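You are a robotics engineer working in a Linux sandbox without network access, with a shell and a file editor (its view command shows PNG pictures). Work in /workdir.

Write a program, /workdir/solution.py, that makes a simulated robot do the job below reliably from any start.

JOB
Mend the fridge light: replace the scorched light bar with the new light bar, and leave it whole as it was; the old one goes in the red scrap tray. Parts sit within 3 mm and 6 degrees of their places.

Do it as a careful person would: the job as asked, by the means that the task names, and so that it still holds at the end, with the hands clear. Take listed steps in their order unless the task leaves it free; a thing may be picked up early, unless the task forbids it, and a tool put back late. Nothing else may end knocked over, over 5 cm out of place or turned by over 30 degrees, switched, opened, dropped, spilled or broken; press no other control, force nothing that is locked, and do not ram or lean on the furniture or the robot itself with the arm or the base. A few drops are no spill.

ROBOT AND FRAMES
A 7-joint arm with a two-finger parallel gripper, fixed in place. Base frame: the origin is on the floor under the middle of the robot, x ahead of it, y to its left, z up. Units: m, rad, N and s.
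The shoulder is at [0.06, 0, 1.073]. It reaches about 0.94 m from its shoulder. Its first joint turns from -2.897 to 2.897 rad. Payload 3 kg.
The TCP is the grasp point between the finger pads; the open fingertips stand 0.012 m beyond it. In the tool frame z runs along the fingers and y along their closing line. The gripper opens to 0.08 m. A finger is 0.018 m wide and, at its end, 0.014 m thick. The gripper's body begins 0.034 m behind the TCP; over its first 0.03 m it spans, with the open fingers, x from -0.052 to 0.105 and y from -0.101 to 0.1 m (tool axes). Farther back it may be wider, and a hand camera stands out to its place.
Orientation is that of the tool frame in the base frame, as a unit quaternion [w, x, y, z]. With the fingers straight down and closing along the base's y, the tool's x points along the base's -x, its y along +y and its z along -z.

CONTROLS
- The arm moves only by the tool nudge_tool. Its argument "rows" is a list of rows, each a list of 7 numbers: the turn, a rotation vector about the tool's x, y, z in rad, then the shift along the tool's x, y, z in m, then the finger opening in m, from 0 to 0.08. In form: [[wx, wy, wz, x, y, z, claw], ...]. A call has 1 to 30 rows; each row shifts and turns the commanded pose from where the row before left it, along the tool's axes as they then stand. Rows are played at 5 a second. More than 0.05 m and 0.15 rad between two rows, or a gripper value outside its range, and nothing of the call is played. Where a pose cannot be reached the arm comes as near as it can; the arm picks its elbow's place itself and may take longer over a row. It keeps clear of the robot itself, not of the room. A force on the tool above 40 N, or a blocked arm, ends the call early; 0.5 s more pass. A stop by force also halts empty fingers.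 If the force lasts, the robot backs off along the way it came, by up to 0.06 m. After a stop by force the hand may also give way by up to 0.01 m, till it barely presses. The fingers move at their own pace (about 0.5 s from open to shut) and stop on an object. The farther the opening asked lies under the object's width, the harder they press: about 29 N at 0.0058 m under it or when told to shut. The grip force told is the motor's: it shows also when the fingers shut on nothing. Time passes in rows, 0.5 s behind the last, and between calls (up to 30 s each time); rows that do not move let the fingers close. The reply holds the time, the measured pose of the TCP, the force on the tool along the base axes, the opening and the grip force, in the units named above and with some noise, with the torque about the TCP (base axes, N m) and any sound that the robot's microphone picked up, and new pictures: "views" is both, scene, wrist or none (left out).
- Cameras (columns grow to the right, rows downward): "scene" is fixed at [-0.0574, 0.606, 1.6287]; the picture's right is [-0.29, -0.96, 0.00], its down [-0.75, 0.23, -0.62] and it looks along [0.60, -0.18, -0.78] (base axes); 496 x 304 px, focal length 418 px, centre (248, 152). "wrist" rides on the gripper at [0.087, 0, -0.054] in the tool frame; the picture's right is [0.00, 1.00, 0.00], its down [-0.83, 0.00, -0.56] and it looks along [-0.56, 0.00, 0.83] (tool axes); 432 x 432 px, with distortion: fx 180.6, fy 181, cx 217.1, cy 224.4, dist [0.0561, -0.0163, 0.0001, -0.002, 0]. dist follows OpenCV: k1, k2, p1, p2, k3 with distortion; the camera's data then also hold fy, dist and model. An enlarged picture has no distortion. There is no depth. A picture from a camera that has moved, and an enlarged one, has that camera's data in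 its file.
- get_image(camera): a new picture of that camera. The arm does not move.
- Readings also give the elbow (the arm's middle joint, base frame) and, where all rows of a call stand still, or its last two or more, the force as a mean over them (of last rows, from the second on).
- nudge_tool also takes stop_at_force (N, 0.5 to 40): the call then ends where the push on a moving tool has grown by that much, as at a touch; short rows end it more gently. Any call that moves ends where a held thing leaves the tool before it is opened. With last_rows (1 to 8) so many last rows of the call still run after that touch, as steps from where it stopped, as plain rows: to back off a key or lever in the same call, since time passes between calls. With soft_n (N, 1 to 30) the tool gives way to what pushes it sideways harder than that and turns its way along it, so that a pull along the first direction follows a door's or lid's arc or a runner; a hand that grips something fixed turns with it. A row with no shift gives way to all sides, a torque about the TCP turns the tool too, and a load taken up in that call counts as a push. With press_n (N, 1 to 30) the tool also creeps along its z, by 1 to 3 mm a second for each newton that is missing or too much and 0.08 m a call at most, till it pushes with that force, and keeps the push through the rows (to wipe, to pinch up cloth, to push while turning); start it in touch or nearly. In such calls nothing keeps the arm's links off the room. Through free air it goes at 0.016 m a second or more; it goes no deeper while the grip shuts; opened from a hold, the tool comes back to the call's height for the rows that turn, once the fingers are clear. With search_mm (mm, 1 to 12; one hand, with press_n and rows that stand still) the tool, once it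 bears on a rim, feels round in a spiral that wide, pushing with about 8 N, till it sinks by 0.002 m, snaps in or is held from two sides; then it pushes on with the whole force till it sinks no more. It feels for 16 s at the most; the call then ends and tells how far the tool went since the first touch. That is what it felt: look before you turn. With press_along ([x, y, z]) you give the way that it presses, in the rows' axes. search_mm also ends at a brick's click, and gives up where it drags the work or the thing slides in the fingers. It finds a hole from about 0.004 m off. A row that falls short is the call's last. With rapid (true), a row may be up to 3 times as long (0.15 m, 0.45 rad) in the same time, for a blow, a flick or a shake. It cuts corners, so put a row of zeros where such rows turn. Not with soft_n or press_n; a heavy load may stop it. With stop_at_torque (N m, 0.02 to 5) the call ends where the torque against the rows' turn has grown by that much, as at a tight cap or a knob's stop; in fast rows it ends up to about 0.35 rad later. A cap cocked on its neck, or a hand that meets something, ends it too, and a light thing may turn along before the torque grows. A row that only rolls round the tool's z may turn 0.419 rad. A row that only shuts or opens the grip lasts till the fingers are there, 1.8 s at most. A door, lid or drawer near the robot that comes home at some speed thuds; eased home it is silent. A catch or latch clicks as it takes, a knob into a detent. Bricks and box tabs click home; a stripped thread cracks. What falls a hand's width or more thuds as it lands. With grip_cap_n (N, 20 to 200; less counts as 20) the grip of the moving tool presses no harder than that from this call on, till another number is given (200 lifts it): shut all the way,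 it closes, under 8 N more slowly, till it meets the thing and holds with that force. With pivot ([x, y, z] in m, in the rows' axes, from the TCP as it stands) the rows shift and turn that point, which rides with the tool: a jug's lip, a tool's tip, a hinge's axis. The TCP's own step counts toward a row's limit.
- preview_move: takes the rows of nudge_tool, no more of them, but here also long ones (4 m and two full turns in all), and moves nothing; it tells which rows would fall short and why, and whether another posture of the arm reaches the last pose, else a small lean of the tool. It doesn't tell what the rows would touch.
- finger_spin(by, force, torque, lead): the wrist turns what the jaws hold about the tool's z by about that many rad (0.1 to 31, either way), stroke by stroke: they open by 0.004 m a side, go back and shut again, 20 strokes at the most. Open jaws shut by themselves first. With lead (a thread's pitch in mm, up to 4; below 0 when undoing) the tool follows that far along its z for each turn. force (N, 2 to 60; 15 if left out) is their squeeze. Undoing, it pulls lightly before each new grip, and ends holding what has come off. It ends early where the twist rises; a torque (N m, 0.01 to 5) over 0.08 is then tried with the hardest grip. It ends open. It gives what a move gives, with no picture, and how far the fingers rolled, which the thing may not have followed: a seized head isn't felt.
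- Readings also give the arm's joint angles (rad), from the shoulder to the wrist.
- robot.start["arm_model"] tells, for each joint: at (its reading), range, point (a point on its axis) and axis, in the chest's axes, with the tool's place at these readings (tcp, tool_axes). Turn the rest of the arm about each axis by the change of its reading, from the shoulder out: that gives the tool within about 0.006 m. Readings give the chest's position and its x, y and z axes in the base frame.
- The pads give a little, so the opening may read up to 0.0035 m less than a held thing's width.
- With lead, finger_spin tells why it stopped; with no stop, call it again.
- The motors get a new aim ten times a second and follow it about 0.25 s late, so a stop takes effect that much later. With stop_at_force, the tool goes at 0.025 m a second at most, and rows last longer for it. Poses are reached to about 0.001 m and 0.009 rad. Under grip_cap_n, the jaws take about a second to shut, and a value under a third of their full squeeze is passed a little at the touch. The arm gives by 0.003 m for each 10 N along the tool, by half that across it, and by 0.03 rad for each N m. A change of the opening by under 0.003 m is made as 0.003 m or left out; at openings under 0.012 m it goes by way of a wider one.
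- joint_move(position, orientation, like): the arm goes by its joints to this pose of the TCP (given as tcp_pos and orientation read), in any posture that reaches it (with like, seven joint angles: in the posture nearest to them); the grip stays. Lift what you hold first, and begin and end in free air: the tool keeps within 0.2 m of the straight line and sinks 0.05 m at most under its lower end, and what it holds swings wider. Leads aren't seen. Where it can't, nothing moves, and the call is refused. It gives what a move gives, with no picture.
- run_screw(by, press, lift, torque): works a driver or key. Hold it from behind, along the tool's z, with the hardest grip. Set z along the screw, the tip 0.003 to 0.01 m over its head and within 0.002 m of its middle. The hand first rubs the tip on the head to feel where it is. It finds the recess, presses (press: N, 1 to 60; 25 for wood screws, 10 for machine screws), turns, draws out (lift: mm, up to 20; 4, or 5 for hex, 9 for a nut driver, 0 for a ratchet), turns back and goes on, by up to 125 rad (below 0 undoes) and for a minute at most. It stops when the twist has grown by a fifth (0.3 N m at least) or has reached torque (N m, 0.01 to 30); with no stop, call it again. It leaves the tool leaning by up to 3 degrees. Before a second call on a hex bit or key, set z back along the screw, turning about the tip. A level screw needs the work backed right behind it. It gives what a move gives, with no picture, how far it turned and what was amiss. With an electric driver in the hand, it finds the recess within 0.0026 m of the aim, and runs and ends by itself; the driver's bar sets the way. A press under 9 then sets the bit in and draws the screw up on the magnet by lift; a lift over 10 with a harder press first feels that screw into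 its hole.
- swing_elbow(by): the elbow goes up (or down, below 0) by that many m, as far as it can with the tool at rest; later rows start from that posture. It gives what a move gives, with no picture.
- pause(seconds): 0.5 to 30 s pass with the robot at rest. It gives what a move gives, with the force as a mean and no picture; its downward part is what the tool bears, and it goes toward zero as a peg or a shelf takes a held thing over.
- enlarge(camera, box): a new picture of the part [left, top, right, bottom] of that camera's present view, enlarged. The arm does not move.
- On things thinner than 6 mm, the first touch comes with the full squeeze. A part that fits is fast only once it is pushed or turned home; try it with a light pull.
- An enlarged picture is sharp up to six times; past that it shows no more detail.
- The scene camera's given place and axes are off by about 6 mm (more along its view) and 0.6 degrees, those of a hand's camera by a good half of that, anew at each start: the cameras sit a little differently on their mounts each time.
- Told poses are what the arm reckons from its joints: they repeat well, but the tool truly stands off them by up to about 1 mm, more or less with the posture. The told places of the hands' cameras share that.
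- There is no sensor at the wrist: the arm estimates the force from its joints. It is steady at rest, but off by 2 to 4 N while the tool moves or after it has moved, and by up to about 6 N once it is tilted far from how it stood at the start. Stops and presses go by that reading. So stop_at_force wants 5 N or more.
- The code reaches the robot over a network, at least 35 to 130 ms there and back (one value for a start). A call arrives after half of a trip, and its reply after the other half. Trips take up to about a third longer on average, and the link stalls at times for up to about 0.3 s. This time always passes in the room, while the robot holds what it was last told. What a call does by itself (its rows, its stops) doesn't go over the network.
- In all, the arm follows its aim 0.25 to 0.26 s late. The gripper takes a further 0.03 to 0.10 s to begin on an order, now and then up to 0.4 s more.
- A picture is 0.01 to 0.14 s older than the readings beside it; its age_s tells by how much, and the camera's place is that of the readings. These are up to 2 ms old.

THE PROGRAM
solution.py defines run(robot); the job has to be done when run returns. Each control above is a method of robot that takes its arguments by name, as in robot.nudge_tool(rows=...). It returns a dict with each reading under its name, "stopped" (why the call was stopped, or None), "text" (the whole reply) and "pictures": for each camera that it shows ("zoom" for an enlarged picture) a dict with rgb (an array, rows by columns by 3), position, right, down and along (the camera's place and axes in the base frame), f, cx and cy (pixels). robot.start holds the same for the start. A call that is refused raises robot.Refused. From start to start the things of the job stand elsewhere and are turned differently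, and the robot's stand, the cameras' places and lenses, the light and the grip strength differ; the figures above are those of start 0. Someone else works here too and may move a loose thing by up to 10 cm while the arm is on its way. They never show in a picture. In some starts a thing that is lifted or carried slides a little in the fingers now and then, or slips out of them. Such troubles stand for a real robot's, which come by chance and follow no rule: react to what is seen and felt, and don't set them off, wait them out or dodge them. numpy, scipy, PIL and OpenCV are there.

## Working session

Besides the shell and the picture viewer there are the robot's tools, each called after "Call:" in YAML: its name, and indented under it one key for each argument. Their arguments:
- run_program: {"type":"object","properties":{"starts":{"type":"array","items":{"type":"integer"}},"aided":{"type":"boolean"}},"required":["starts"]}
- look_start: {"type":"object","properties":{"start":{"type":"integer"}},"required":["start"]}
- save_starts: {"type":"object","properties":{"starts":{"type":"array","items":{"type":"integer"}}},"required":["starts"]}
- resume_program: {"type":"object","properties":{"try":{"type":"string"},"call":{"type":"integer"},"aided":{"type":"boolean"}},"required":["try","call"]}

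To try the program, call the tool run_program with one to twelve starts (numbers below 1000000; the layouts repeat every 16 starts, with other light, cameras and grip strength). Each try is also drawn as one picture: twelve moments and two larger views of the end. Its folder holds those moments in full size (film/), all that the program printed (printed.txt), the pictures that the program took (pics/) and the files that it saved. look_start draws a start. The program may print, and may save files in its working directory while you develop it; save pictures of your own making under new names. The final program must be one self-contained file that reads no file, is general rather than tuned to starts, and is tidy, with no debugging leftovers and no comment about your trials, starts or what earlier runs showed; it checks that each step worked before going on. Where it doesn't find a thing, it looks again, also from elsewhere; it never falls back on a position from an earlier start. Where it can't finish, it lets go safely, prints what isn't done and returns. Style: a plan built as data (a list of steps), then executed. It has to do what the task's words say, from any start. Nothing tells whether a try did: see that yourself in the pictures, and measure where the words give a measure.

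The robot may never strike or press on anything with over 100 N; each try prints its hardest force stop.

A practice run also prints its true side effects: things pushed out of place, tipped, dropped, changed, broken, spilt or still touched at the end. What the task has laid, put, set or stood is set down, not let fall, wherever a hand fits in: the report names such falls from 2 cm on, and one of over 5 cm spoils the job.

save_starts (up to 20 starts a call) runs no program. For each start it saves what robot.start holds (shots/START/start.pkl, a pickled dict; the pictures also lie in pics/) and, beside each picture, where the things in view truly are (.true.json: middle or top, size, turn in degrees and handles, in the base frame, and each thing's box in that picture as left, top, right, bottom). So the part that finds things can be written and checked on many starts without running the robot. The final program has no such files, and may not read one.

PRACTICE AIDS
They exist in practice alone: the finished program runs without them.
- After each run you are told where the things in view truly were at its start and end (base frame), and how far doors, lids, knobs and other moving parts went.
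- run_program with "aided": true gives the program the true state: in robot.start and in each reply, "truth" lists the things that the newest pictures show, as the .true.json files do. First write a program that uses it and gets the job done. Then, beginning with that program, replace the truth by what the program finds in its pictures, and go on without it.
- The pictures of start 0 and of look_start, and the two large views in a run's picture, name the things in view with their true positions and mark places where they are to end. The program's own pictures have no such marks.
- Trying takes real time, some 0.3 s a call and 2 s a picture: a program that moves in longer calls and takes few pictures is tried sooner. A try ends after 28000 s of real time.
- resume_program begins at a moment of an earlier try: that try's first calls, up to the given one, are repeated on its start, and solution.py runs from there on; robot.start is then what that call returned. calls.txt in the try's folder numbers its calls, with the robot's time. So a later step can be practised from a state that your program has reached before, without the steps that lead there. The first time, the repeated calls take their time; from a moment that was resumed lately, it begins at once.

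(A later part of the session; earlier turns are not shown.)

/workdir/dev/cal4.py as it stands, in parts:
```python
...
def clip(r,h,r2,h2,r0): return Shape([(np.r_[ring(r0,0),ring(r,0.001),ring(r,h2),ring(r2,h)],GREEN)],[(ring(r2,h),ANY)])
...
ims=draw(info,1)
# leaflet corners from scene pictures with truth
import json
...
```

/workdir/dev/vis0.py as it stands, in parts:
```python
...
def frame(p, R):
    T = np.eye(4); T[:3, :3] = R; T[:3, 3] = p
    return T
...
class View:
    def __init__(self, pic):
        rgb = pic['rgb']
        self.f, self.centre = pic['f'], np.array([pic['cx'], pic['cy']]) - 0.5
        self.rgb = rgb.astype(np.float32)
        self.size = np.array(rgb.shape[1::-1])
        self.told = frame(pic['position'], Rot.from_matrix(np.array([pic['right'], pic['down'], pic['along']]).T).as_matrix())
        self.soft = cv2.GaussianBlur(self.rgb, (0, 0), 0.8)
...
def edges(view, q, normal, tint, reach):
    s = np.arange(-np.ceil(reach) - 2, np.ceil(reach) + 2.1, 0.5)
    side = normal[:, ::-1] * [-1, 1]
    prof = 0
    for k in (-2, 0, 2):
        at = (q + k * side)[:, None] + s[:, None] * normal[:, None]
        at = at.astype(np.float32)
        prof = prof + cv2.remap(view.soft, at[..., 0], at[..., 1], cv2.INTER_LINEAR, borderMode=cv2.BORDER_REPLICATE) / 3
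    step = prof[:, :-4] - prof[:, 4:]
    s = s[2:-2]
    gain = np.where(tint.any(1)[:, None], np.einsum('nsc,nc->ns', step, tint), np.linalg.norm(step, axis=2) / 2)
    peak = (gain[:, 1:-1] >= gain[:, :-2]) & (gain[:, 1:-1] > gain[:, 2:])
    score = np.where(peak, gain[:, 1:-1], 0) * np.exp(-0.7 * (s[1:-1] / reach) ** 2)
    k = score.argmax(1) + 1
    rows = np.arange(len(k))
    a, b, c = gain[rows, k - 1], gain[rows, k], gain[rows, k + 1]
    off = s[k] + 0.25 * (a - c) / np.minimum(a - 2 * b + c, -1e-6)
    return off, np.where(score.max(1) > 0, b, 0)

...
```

```bash
mkdir -p /workdir/dev/src; cd /workdir/dev/src
cat > a_head.py <<'E'
"""Mend the fridge light: strip it, scrap the scorched bar and rebuild it round the new one."""
import itertools
from dataclasses import dataclass

import cv2
import numpy as np
from numpy.linalg import inv, norm
from scipy.spatial import ConvexHull
from scipy.spatial.transform import Rotation

# What is to be done, how, and with what. The light is rebuilt in the leaflet's order.
PLAN = [
    ("find the light, the tray and the new bar", "survey"),
    ("take the cover off", "move", "cover", "bench"),
    ("take the diffuser out", "move", "diffuser", "bench"),
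    ("pull the first clip", "move", "first clip", "bench"),
    ("pull the second clip", "move", "second clip", "bench"),
    ("lift the reflector off", "move", "reflector", "bench"),
    ("lay the scorched bar in the scrap tray", "move", "scorched bar", "tray"),
    ("set the new bar on the pins", "move", "new bar", "seat"),
    ("put the reflector back", "move", "reflector", "seat"),
    ("push the second clip home", "move", "second clip", "seat"),
    ("push the first clip home", "move", "first clip", "seat"),
    ("put the diffuser back", "move", "diffuser", "seat"),
    ("snap the cover on", "move", "cover", "seat"),
]


class Setback(Exception):
    """Something did not go as meant; the step can look again and retry."""


class Stuck(Exception):
    """The job cannot be finished."""


# ---------------------------------------------------------------- poses and solids

def pose(shift=(0, 0, 0), turn=(0, 0, 0)):
    """The 4x4 pose with this position and rotation vector."""
    T = np.eye(4)
    T[:3, :3] = cv2.Rodrigues(np.array(turn, float))[0]
    T[:3, 3] = shift
    return T


def shift_of(T):
    return T[:3, 3]


def turn_of(T):
    return Rotation.from_matrix(T[:3, :3]).as_rotvec()


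def heading_of(T):
    return np.arctan2(T[1, 0], T[0, 0])


def raised(T, height):
    return pose((0, 0, height)) @ T


def moved(T, points):
    return np.asarray(points) @ T[:3, :3].T + T[:3, 3]


def grid(*axes):
    return np.array(list(itertools.product(*axes)), float)


def span(low, high, step):
    return np.linspace(low, high, int(np.ceil((high - low) / step)) + 1)


def ring(radius, z, x=0.0, corners=24):
    angle = np.arange(corners) * 2 * np.pi / corners
    return np.c_[x + radius * np.cos(angle), radius * np.sin(angle), np.full(corners, z)]


def rect(length, width, z, x=0.0, y=0.0):
    return np.array([(x + i * length / 2, y + j * width / 2, z)
                     for i, j in ((1, 1), (-1, 1), (-1, -1), (1, -1))])


def block(length, width, bottom, top, x=0.0, bevel=0.0):
    """The corners of a box, with all its edges bevelled if asked."""
    if not bevel:
        return np.vstack([rect(length, width, z, x) for z in (bottom, top)])
    short, slim = length - 2 * bevel, width - 2 * bevel
    return np.vstack([block(short, slim, bottom, top, x),
                      block(length, slim, bottom + bevel, top - bevel, x),
                      block(short, width, bottom + bevel, top - bevel, x)])


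def faces(points):
    """The planes (outward normal, offset) that bound the points' convex hull."""
    return np.unique(ConvexHull(points).equations.round(9), axis=0)


DOWN = pose(turn=(np.pi, 0, 0))  # from an upright thing's axes to those of the tool over it

E
cat > b_models.py <<'E'

# ---------------------------------------------------------------- the things and the hand

# How a colour changes across an edge, outside to inside: weights of R, G, B and |R - B|.
PALE, WARM, RED = (0, 0, 0, -1), (1, 0, -1, 0), (1, -1, 0, 0)
GREEN, BLUE = (-0.5, 1, -0.5, 0), (-1, 0, 1, 0)
DARK, ANY = (-0.33, -0.33, -0.33, 0), (0, 0, 0, 0)

# Surface colours as (blueness, greenness), which do not change with the brightness.
HUES = {"bench": (0.29, 0), "white": (0, 0), "haze": (0.1, 0), "red": (-0.48, -0.29),
        "green": (0.18, 0.33), "strip": (0.5, -0.07), "cream": (-0.12, 0.04)}


class Shape:
    """Convex solids, seen by their outlines, and flat marks on them, each with its edge tint."""

    def __init__(self, solids, marks=()):
        pieces = [*solids, *marks]
        self.corners = np.vstack([points for points, _ in pieces])
        ends = np.cumsum([len(points) for points, _ in pieces])
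        spans = [(np.arange(end - len(points), end), tint)
                 for (points, tint), end in zip(pieces, ends)]
        self.solids, self.marks = spans[:len(solids)], spans[len(solids):]


@dataclass(eq=False)
class Kind:
    """A sort of thing. Its frame lies in the middle of its underside, with x along it."""
    size: tuple            # length, width, height
    shape: Shape
    sketch: list           # its look from above: (hue, outline), painted in this order
    bulk: list = None      # the solids to keep clear of, if not just its box
    grip_z: float = 0.0    # height of the TCP over its underside in a plain grasp
    opening: float = 0.0   # finger opening to take it with
    snaps: bool = False    # a push fit

    def __post_init__(self):
        length, width, height = self.size
        self.box = block(length, width, 0, height)
        self.bulk = self.bulk or [self.box]
        self.bounds = [faces(solid) for solid in self.bulk]
        self.skin = grid(span(-length / 2, length / 2, 0.012),
                         span(-width / 2, width / 2, 0.012), (0, height))


def on_bench(hue, length, width, z):
    """The sketch of a plain thing with bench all round it."""
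    return [("bench", rect(length + 0.024, width + 0.024, z)), (hue, rect(length, width, z))]


def light_bar(leds):
    marks = [(rect(0.094, 0.014, 0.012), BLUE)]
    marks += [(rect(0.0073, 0.0073, 0.0132, x), WARM) for x in leds]
    marks += [(ring(0.0036, 0.012, x, 12), DARK) for x in PINS]
    sketch = on_bench("white", 0.132, 0.024, 0.012) + [("strip", rect(0.094, 0.014, 0.012))]
    return Kind((0.132, 0.024, 0.012), Shape([(block(0.132, 0.024, 0, 0.012), PALE)], marks),
                sketch, grip_z=0.0168, opening=0.038)


PINS = (0.056, -0.056)
NEW_BAR = light_bar(leds=(-0.036, -0.012, 0.012, 0.036))
SCORCHED_BAR = light_bar(leds=(-0.036, 0.036))
REFLECTOR = Kind(
    (0.136, 0.034, 0.013),
    Shape([(block(0.136, 0.034, 0, 0.0098), None), (block(0.083, 0.033, 0.0098, 0.013), None)],
          [(rect(0.136, 0.034, 0.0098), ANY), (rect(0.083, 0.033, 0.013), ANY)]
          + [(ring(0.0036, 0.0098, x, 12), ANY) for x in PINS]),
    on_bench("white", 0.136, 0.034, 0.01), grip_z=0.0145, opening=0.054)
CLIP = Kind(
    (0.016, 0.016, 0.0146),
    Shape([(np.vstack([ring(0.008, 0), ring(0.008, 0.0125), ring(0.0066, 0.0146)]), GREEN)]),
    on_bench("green", 0.015, 0.015, 0.008), grip_z=0.015, opening=0.036, snaps=True)
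DIFFUSER = Kind(
    (0.076, 0.026, 0.013), Shape([(block(0.076, 0.026, 0, 0.013, bevel=0.002), WARM)]),
    on_bench("cream", 0.076, 0.026, 0.008), grip_z=0.017, opening=0.046)
COVER = Kind(
    (0.1545, 0.0503, 0.042),
    Shape([(block(0.1545, 0.0503, 0, 0.0415), PALE)], [(rect(0.1545, 0.0503, 0.0415), PALE)]),
    on_bench("haze", 0.16, 0.056, 0.03), grip_z=0.032, opening=0.074, snaps=True)
TRAY = Kind(
    (0.18, 0.11, 0.024), Shape([(block(0.18, 0.11, 0, 0.024), RED)]),
    on_bench("red", 0.18, 0.11, 0.018),
    bulk=[block(0.006, 0.11, 0, 0.024, x) for x in (-0.087, 0.087)]
    + [block(0.18, 0.006, 0, 0.024) + (0, y, 0) for y in (-0.052, 0.052)])
TRAY_FLOOR = (0.168, 0.098, 0.004)
JIG = Kind(
    (0.244, 0.1, 0.076),
    Shape([(block(0.2, 0.1, 0, 0.0125, bevel=0.002), PALE), (block(0.244, 0.024, 0, 0.004), PALE),
           (block(0.164, 0.06, 0.012, 0.034), None)]
          + [(block(0.018, 0.04, 0.0125, 0.028, x, 0.0015), RED) for x in (-0.089, 0.089)]),
    on_bench("white", 0.2, 0.1, 0.02),
    bulk=[block(0.2, 0.1, 0, 0.0125), block(0.244, 0.024, 0, 0.007),
          block(0.196, 0.06, 0, 0.037), block(0.118, 0.006, 0, 0.064)])
# The leaflet leans back from its front edge, where its frame lies.
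LEAFLET_FACE = np.vstack([rect(0.42, 0.002, 0, y=0.001), rect(0.42, 0.002, 0.265, y=0.1475)])
LEAFLET_FOOT = block(0.42, 0.193, 0, 0.002) + (0, 0.0965, 0)
LEAFLET = Kind(
    (0.42, 0.193, 0.265), Shape([(LEAFLET_FACE, PALE), (LEAFLET_FOOT, PALE)]),
    [("bench", rect(0.42, 0.02, 0, y=-0.01)), ("white", rect(0.42, 0.03, 0, y=0.015))]
    + [("bench", rect(0.03, 0.02, 0, x, 0.01)) for x in (-0.228, 0.228)],
    bulk=[np.vstack([LEAFLET_FACE, LEAFLET_FOOT])])

# The light's parts from the bottom up, and their seats in the jig's frame.
SEATS = {
    "scorched bar": (SCORCHED_BAR, (0, 0, 0.034)),
    "new bar": (NEW_BAR, (0, 0, 0.034)),
    "reflector": (REFLECTOR, (0, 0, 0.046)),
    "first clip": (CLIP, (PINS[0], 0, 0.056)),
    "second clip": (CLIP, (PINS[1], 0, 0.056)),
    "diffuser": (DIFFUSER, (0, 0, 0.056)),
    "cover": (COVER, (0, 0, 0.034)),
}

FINGERTIP = 0.0126  # how far the fingers stand beyond the TCP
WIDE_OPEN = 0.08
HAND_BODY = np.vstack(
    [grid(span(-0.035, 0.035, 0.014), span(-0.101, 0.101, 0.014), [-0.034]),
     grid(span(-0.052, 0.105, 0.014), span(-0.05, 0.05, 0.014), [-0.034]),
     grid((-0.035, 0.035), (-0.101, 0.101), (-0.06, -0.09)),
     grid((-0.052, 0.11), (-0.05, 0.05), (-0.06, -0.09))]
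    + [ring(0.065, z, corners=10) for z in (-0.12, -0.17, -0.22, -0.27)])


def fingers(opening):
    """The solids of both fingers in the tool's frame: for each its tip and its shank."""
    tip = grid((-0.009, 0.009), (0, 0.014), (-0.006, FINGERTIP))
    shank = np.vstack([grid((-0.01, 0.01), (0.004, 0.015), [-0.006]),
                       grid((-0.011, 0.011), (0.006, 0.028), [-0.034])])
    return [(solid + (0, opening / 2, 0)) * (1, side, 1)
            for solid in (tip, shank) for side in (1, -1)]


def hand_points(opening):
    """Points all over the hand, in the tool's frame."""
    tips = grid(span(-0.009, 0.009, 0.005), opening / 2 + span(0, 0.014, 0.005), [FINGERTIP])
    return np.vstack([tips, tips * (1, -1, 1), *fingers(opening), HAND_BODY])

E
cat > c_vision.py <<'E'

# ---------------------------------------------------------------- seeing

def camera_pose(picture):
    axes = np.array([picture[axis] for axis in ("right", "down", "along")]).T
    return pose(picture["position"], Rotation.from_matrix(axes).as_rotvec())


def hues_of(rgb):
    r, g, b = np.moveaxis(rgb + 4.0, -1, 0)
    return (b - r) / (b + r), (2 * g - r - b) / (2 * g + r + b)


def white_balance(rgb):
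    """Channel gains that give the bench, the picture's one large blue area, its own hue."""
    smooth = cv2.blur(rgb.astype(np.float32), (5, 5))
    blueness = hues_of(smooth)[0]
    bench = np.median(smooth[abs(blueness - np.percentile(blueness, 92)) < 0.05], axis=0)
    gains = np.array([1 - HUES["bench"][0], 1, 1 + HUES["bench"][0]]) / (bench + 4)
    return (gains * (160 + 4)).astype(np.float32)


class View:
    """A picture without distortion, its camera's pose, and the solids that hide parts of it."""

    def __init__(self, picture, gains, correction=np.eye(4)):
        self.rgb = picture["rgb"].astype(np.float32) * gains
        self.size = np.array(self.rgb.shape[1::-1])
        self.focal = picture["f"]
        self.centre = np.array([picture["cx"], picture["cy"]]) - 0.5
        self.camera = camera_pose(picture) @ correction
        self.tool = None
        self.hand = []
        smooth = cv2.GaussianBlur(self.rgb, (0, 0), 0.8)
        self.channels = np.dstack([smooth, abs(smooth[..., 0] - smooth[..., 2])])

    def pixels(self, points):
        """Where points given in the camera's frame show."""
        return self.focal * points[..., :2] / np.maximum(points[..., 2:], 1e-3) + self.centre

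    def screens(self, solids):
        """The faces, in the camera's frame, of the hand and of these solids."""
        return [faces(moved(inv(self.camera), solid)) for solid in [*self.hand, *solids]]


class Chart:
    """A view laid out flat, as seen from straight above, on the level through a middle point."""

    def __init__(self, view, middle, half, cell=0.0025):
        self.origin, self.cell = np.array(middle) - (half, half, 0), cell
        x, y = np.meshgrid(*[np.arange(0, 2 * half, cell)] * 2)
        points = moved(inv(view.camera), self.origin + np.dstack([x, y, 0 * x]))
        at = view.pixels(points).astype(np.float32)
        shown = np.ones(view.rgb.shape[:2], np.uint8)
        for solid in view.hand:
            outline = view.pixels(moved(inv(view.camera), solid)).clip(-9999, 9999)
            cv2.fillConvexPoly(shown, cv2.convexHull(outline.astype(np.int32)), 0)
        shown = cv2.erode(shown, np.ones((5, 5), np.uint8))
        self.seen = cv2.remap(shown, at, None, cv2.INTER_NEAREST) > 0
        self.hues = hues_of(cv2.remap(view.channels[..., :3], at, None, cv2.INTER_LINEAR))

    def likeness(self, hue, unseen=0.4):
        off = sum((have - want) ** 2 for have, want in zip(self.hues, HUES[hue]))
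        return np.where(self.seen, np.exp(-off / 0.14 ** 2), unseen).astype(np.float32)

    def cells(self, points):
        """Rows and columns of these points, kept within the chart."""
        index = np.round((points - self.origin)[..., :2] / self.cell).astype(int)
        index = index.clip(0, len(self.seen) - 1)
        return index[..., 1], index[..., 0]

    def matches(self, sketch, turns, count=3):
        """The (score, x, y, heading) of the places that look most like the sketch."""
        maps = {hue: self.likeness(hue) for hue, _ in sketch}
        half = int(max(norm(outline[:, :2], axis=1).max() for _, outline in sketch) / self.cell) + 1
        best, heading = np.zeros((2, *self.seen.shape))
        for turn in turns:
            layers = np.full((2 * half + 1,) * 2, -1, np.int32)
            for k, (_, outline) in enumerate(sketch):
                corners = moved(pose(turn=(0, 0, turn)), outline)[:, :2] / self.cell + half
                cv2.fillConvexPoly(layers, np.round(corners * 16).astype(np.int32), k, shift=4)
            score = 1.0
            for k, (hue, _) in enumerate(sketch):
                kernel = (layers == k).astype(np.float32)
                score = score * cv2.filter2D(maps[hue], -1, kernel / kernel.sum(),
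                                             borderType=cv2.BORDER_CONSTANT).clip(0)
            heading[score > best] = turn
            best = np.maximum(best, score)
        found = []
        for _ in range(count):
            row, column = np.unravel_index(best.argmax(), best.shape)
            x, y = self.origin[:2] + self.cell * np.array([column, row])
            found.append((best[row, column] ** (1 / len(sketch)), x, y, heading[row, column]))
            cv2.circle(best, (int(column), int(row)), half * 2 // 3, 0, -1)
        return found


def ray_hits(planes, points, margin):
    """Whether the lines of sight through the points meet a solid, and whether before them."""
    along, gap = points @ planes[:, :3].T, margin - planes[:, 3]
    depth = gap / np.where(abs(along) < 1e-12, 1e-12, along)
    near = np.where(along < 0, depth, 0).max(1)
    meets = near < np.where(along >= 0, depth, np.inf).min(1)
    return meets, meets & (near < 1)


def edge_samples(view, shape, corners, screens):
    """Points on a shape's visible edges: corner indices, place between them, normal and tint."""
    pixels = view.pixels(corners)
    hulls = [faces(corners[index]) for index, _ in shape.solids]
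    loops = [(index[ConvexHull(pixels[index], qhull_options="QJ").vertices], tint, k)
             for k, (index, tint) in enumerate(shape.solids) if tint]
    for index, tint in shape.marks:
        x, y = pixels[index].T
        if x @ np.roll(y, -1) < y @ np.roll(x, -1):
            loops.append((index[::-1], tint, None))
    found = [np.zeros((0, 9))]
    for first, tint, own in loops:
        second = np.roll(first, -1)
        length = norm(pixels[second] - pixels[first], axis=1)
        count = np.clip(length // 6, length > 1.5, 80).astype(int)
        t = np.concatenate([(np.arange(n) + 0.5) / max(n, 1) for n in count])
        i, j = np.repeat(first, count), np.repeat(second, count)
        t = t * corners[i, 2] / (t * corners[i, 2] + (1 - t) * corners[j, 2])
        points = corners[i] + t[:, None] * (corners[j] - corners[i])
        side = pixels[j] - pixels[i]
        normal = side[:, ::-1] * (1, -1) / norm(side, axis=1, keepdims=True)
        at = view.pixels(points)
        keep = ((at > 3) & (at < view.size - 4)).all(1) & (points[:, 2] > 0.01)
        for k, planes in enumerate(hulls):
            if own is not None and k != own and shape.solids[k][1] == tint:
                keep &= ~ray_hits(planes, points, 0.0007)[0]
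            elif k != own:
                keep &= ~ray_hits(planes, points, -0.0003)[1]
        for planes in screens:
            keep &= ~ray_hits(planes, points, 0.001)[1]
        found.append(np.c_[i, j, t, normal, np.tile(tint, (len(t), 1))][keep])
    found = np.vstack(found)
    return *found[:, :2].T.astype(int), found[:, 2:3], found[:, 3:5], found[:, 5:]


def nearest_edges(view, at, normal, tint, reach):
    """How far along each normal the picture has an edge of that tint, and whether it has one."""
    offsets = np.arange(-np.ceil(reach) - 2, np.ceil(reach) + 2.1, 0.5)
    profile = 0
    for aside in (-2, 0, 2):
        line = (at + aside * normal[:, ::-1] * (-1, 1))[:, None] + offsets[:, None] * normal[:, None]
        profile = profile + cv2.remap(view.channels, line.astype(np.float32), None,
                                      cv2.INTER_LINEAR, borderMode=cv2.BORDER_REPLICATE) / 3
    step = profile[:, :-4] - profile[:, 4:]
    gain = np.where(tint.any(1)[:, None], np.einsum("nsc,nc->ns", step, tint),
                    norm(step[..., :3], axis=2) / 2)
    before, here, after, offsets = gain[:, :-2], gain[:, 1:-1], gain[:, 2:], offsets[3:-3]
    peaks = np.where((here >= before) & (here > after), here, 0)
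    k = (peaks * np.exp(-0.7 * (offsets / reach) ** 2)).argmax(1)
    pick = np.arange(len(k)), k
    bend = np.minimum(before[pick] - 2 * here[pick] + after[pick], -1e-6)
    between = np.clip((before[pick] - after[pick]) / bend, -1, 1) / 4
    return offsets[k] + between, peaks[pick] > 7


def fit_edges(sights, shape, slack, reach):
    """Parameters that lay a shape's edges on those of some pictures, and the share that agree.

    A sight is a view, its screens, and the shape's pose in its camera for given parameters.
    Slack is how far each parameter may stray from zero, reach how far off an edge may be.
    """
    slack = np.array(slack, float)
    x = np.zeros(len(slack))
    while True:
        columns = []
        for view, screens, place in sights:
            corners = moved(place(x), shape.corners)
            i, j, t, normal, tint = edge_samples(view, shape, corners, screens)
            if len(i) < 12:
                return x, 0.0
            points = shape.corners[i] + t * (shape.corners[j] - shape.corners[i])
            at = view.pixels(moved(place(x), points))
            slope = [((view.pixels(moved(place(x + 1e-6 * e), points)) - at) * normal).sum(1) / 1e-6
                     for e in np.eye(len(x))]
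            scale = view.focal / np.median(corners[i, 2])
            window = max(2.0, reach * scale)
            columns.append((np.array(slope).T, *nearest_edges(view, at, normal, tint, window),
                            np.full(len(i), window), np.full(len(i), max(1.3, 0.0003 * scale))))
        slope, offset, found, window, near = map(np.concatenate, zip(*columns))
        change = np.zeros(len(x))
        for softness in (0.6, 0.4, 0.25, 0.25):
            miss = (offset - slope @ change) / (softness * window)
            weight = found / (1 + miss ** 2) ** 2 / np.maximum(1, window / 3) ** 2
            change = np.linalg.solve(slope.T @ (slope * weight[:, None]) + np.diag(slack ** -2),
                                     slope.T @ (weight * offset) - x / slack ** 2)
        x = x + change
        if reach < 0.0006:
            return x, np.mean(found & (abs(offset - slope @ change) < near))
        reach *= 0.65


def fit_pose(view, kind, guess, slack, reach, hidden_by=()):
    """The pose near a guess at which a thing shows in a view, and how well it shows there."""
    start = inv(view.camera) @ guess
    sight = view, view.screens(hidden_by), lambda x: start @ pose(x[:3], x[3:])
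    x, support = fit_edges([sight], kind.shape, slack, reach)
    return guess @ pose(x[:3], x[3:]), support


class Eye:
    """The camera on the hand."""

    def __init__(self, robot, arm):
        self.robot, self.arm = robot, arm
        self.lens = robot.start["pictures"]["wrist"]
        self.mount = inv(arm.at) @ camera_pose(self.lens)
        self.correction = np.eye(4)
        self.gains = None

    def shoot(self, points=None):
        """A new view, enlarged round the points if any are given."""
        size = len(self.lens["rgb"])
        box = [0, 0, size, size]
        if points is not None:
            local = moved(inv(self.arm.at @ self.mount @ self.correction), points)
            at = self.lens["f"] * local[:, :2] / np.maximum(local[:, 2:], 0.01)
            at = (at + (self.lens["cx"], self.lens["cy"])).clip(0, size)
            half = int(np.clip(np.ptp(at, axis=0).max() / 2 + 10, size / 12, size / 2))
            x, y = ((at.min(0) + at.max(0)) / 2).clip(half, size - half).astype(int).tolist()
            box = [x - half, y - half, x + half, y + half]
        picture = self.robot.enlarge(camera="wrist", box=box)["pictures"]["zoom"]
        if self.gains is None:
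            self.gains = white_balance(picture["rgb"])
        view = View(picture, self.gains, self.correction)
        view.tool = camera_pose(picture) @ inv(self.mount)
        palm = block(0.064, 0.2, -0.06, -0.034)
        view.hand = [moved(view.tool, solid) for solid in (*fingers(self.arm.width), palm)]
        return view

E
cat > d_arm.py <<'E'

# ---------------------------------------------------------------- moving

class Arm:
    """Turns paths of tool poses into rows, and knows roughly what the arm can reach."""

    GRIP_FORCE = 40
    WRIST_DEPTH, WRIST_OFFSET, FULL_STRETCH = 0.207, 0.088, 0.719

    def __init__(self, robot):
        self.robot, self.reading = robot, robot.start
        self.aim, self.claw = self.at, WIDE_OPEN
        model = robot.start["arm_model"]
        self.shoulder = np.add(robot.start["chest position"], model["point"][0])
        self.roll_range = model["range"][-1]

    @property
    def at(self):
        w, x, y, z = self.reading["orientation"]
        return pose(self.reading["tcp_pos"], Rotation.from_quat([x, y, z, w]).as_rotvec())

    @property
    def width(self):
        return self.reading["width"]

    def polar(self, point):
        """A point's distance from the arm's axis, and its bearing."""
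        x, y = (point - self.shoulder)[:2]
        return np.hypot(x, y), np.arctan2(y, x)

    def posture(self, T):
        """How far the arm stretches for a tool pose, and the angle of its last joint there."""
        wrist = shift_of(T) - self.WRIST_DEPTH * T[:3, 2] - self.shoulder
        x, y, z = wrist @ T[:3, :3]
        low = np.mean(self.roll_range) - np.pi
        roll = (np.arctan2(y, -x) - low) % (2 * np.pi) + low
        return np.hypot(np.hypot(x, y) - self.WRIST_OFFSET, z), roll

    def reaches(self, T, spare=0.0):
        stretch, roll = self.posture(T)
        low, high = self.roll_range
        return (stretch < self.FULL_STRETCH - spare and low + 0.1 < roll < high - 0.1
                and self.polar(shift_of(T))[0] > 0.33)

    def waypoints(self, path, step=0.04):
        """Poses a row apart along a path, turning the way that keeps the wrist off its stop."""
        def split(T):
            heading = heading_of(T)
            wanted = self.polar(shift_of(T))[1] + np.pi - self.posture(T)[1]
            heading += 2 * np.pi * np.round((wanted - heading) / (2 * np.pi))
            return heading, pose(turn=turn_of(pose(turn=(0, 0, -heading)) @ T))

        poses = []
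        for start, end in zip([self.aim, *path], path):
            (heading, lean), (end_heading, end_lean) = split(start), split(end)
            shift, swing = shift_of(end) - shift_of(start), end_heading - heading
            tilt = turn_of(inv(lean) @ end_lean)
            rows = int(np.ceil(max(norm(shift) / step, (abs(swing) + norm(tilt)) / 0.13, 1)))
            poses += poses[-1:]
            poses += [pose(shift_of(start) + t * shift, (0, 0, heading + t * swing))
                      @ lean @ pose(turn=t * tilt) for t in np.arange(1, rows + 1) / rows]
        return poses

    def play(self, poses, **options):
        """Send poses as rows; False if the arm stopped or fell short."""
        for first in range(0, len(poses), 30):
            batch = poses[first:first + 30]
            steps = [inv(a) @ b for a, b in zip([self.aim, *batch], batch)]
            rows = [[*turn_of(step).tolist(), *shift_of(step).tolist(), float(self.claw)]
                    for step in steps]
            self.reading = self.robot.nudge_tool(rows=rows, grip_cap_n=self.GRIP_FORCE, **options)
            if self.reading["stopped"] or "out of reach" in self.reading["text"]:
                self.aim = self.at
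                return False
            self.aim = batch[-1]
        return True

    def follow(self, *path, step=0.04, **options):
        return self.play(self.waypoints(path, step), **options)

    def feel_towards(self, T, step=0.002):
        """Move slowly to a pose; True if something is touched on the way."""
        return not self.follow(T, step=step, stop_at_force=6)

    def set_fingers(self, opening, rows=2):
        self.claw = opening
        self.play([self.aim] * rows)

    def settle(self, T, step=0.02):
        """Go to a pose near by and trim away what the arm then stands off it."""
        self.follow(T, step=step)
        for _ in range(3):
            error = inv(self.at) @ T
            if norm(shift_of(error)) < 0.0003 and norm(turn_of(error)) < 0.003:
                break
            self.follow(self.aim @ error)
        self.aim = self.at

    def press(self, force):
        self.play([self.aim] * 6, press_n=force)
        self.aim = self.at

E
```

```text
(no output)
```

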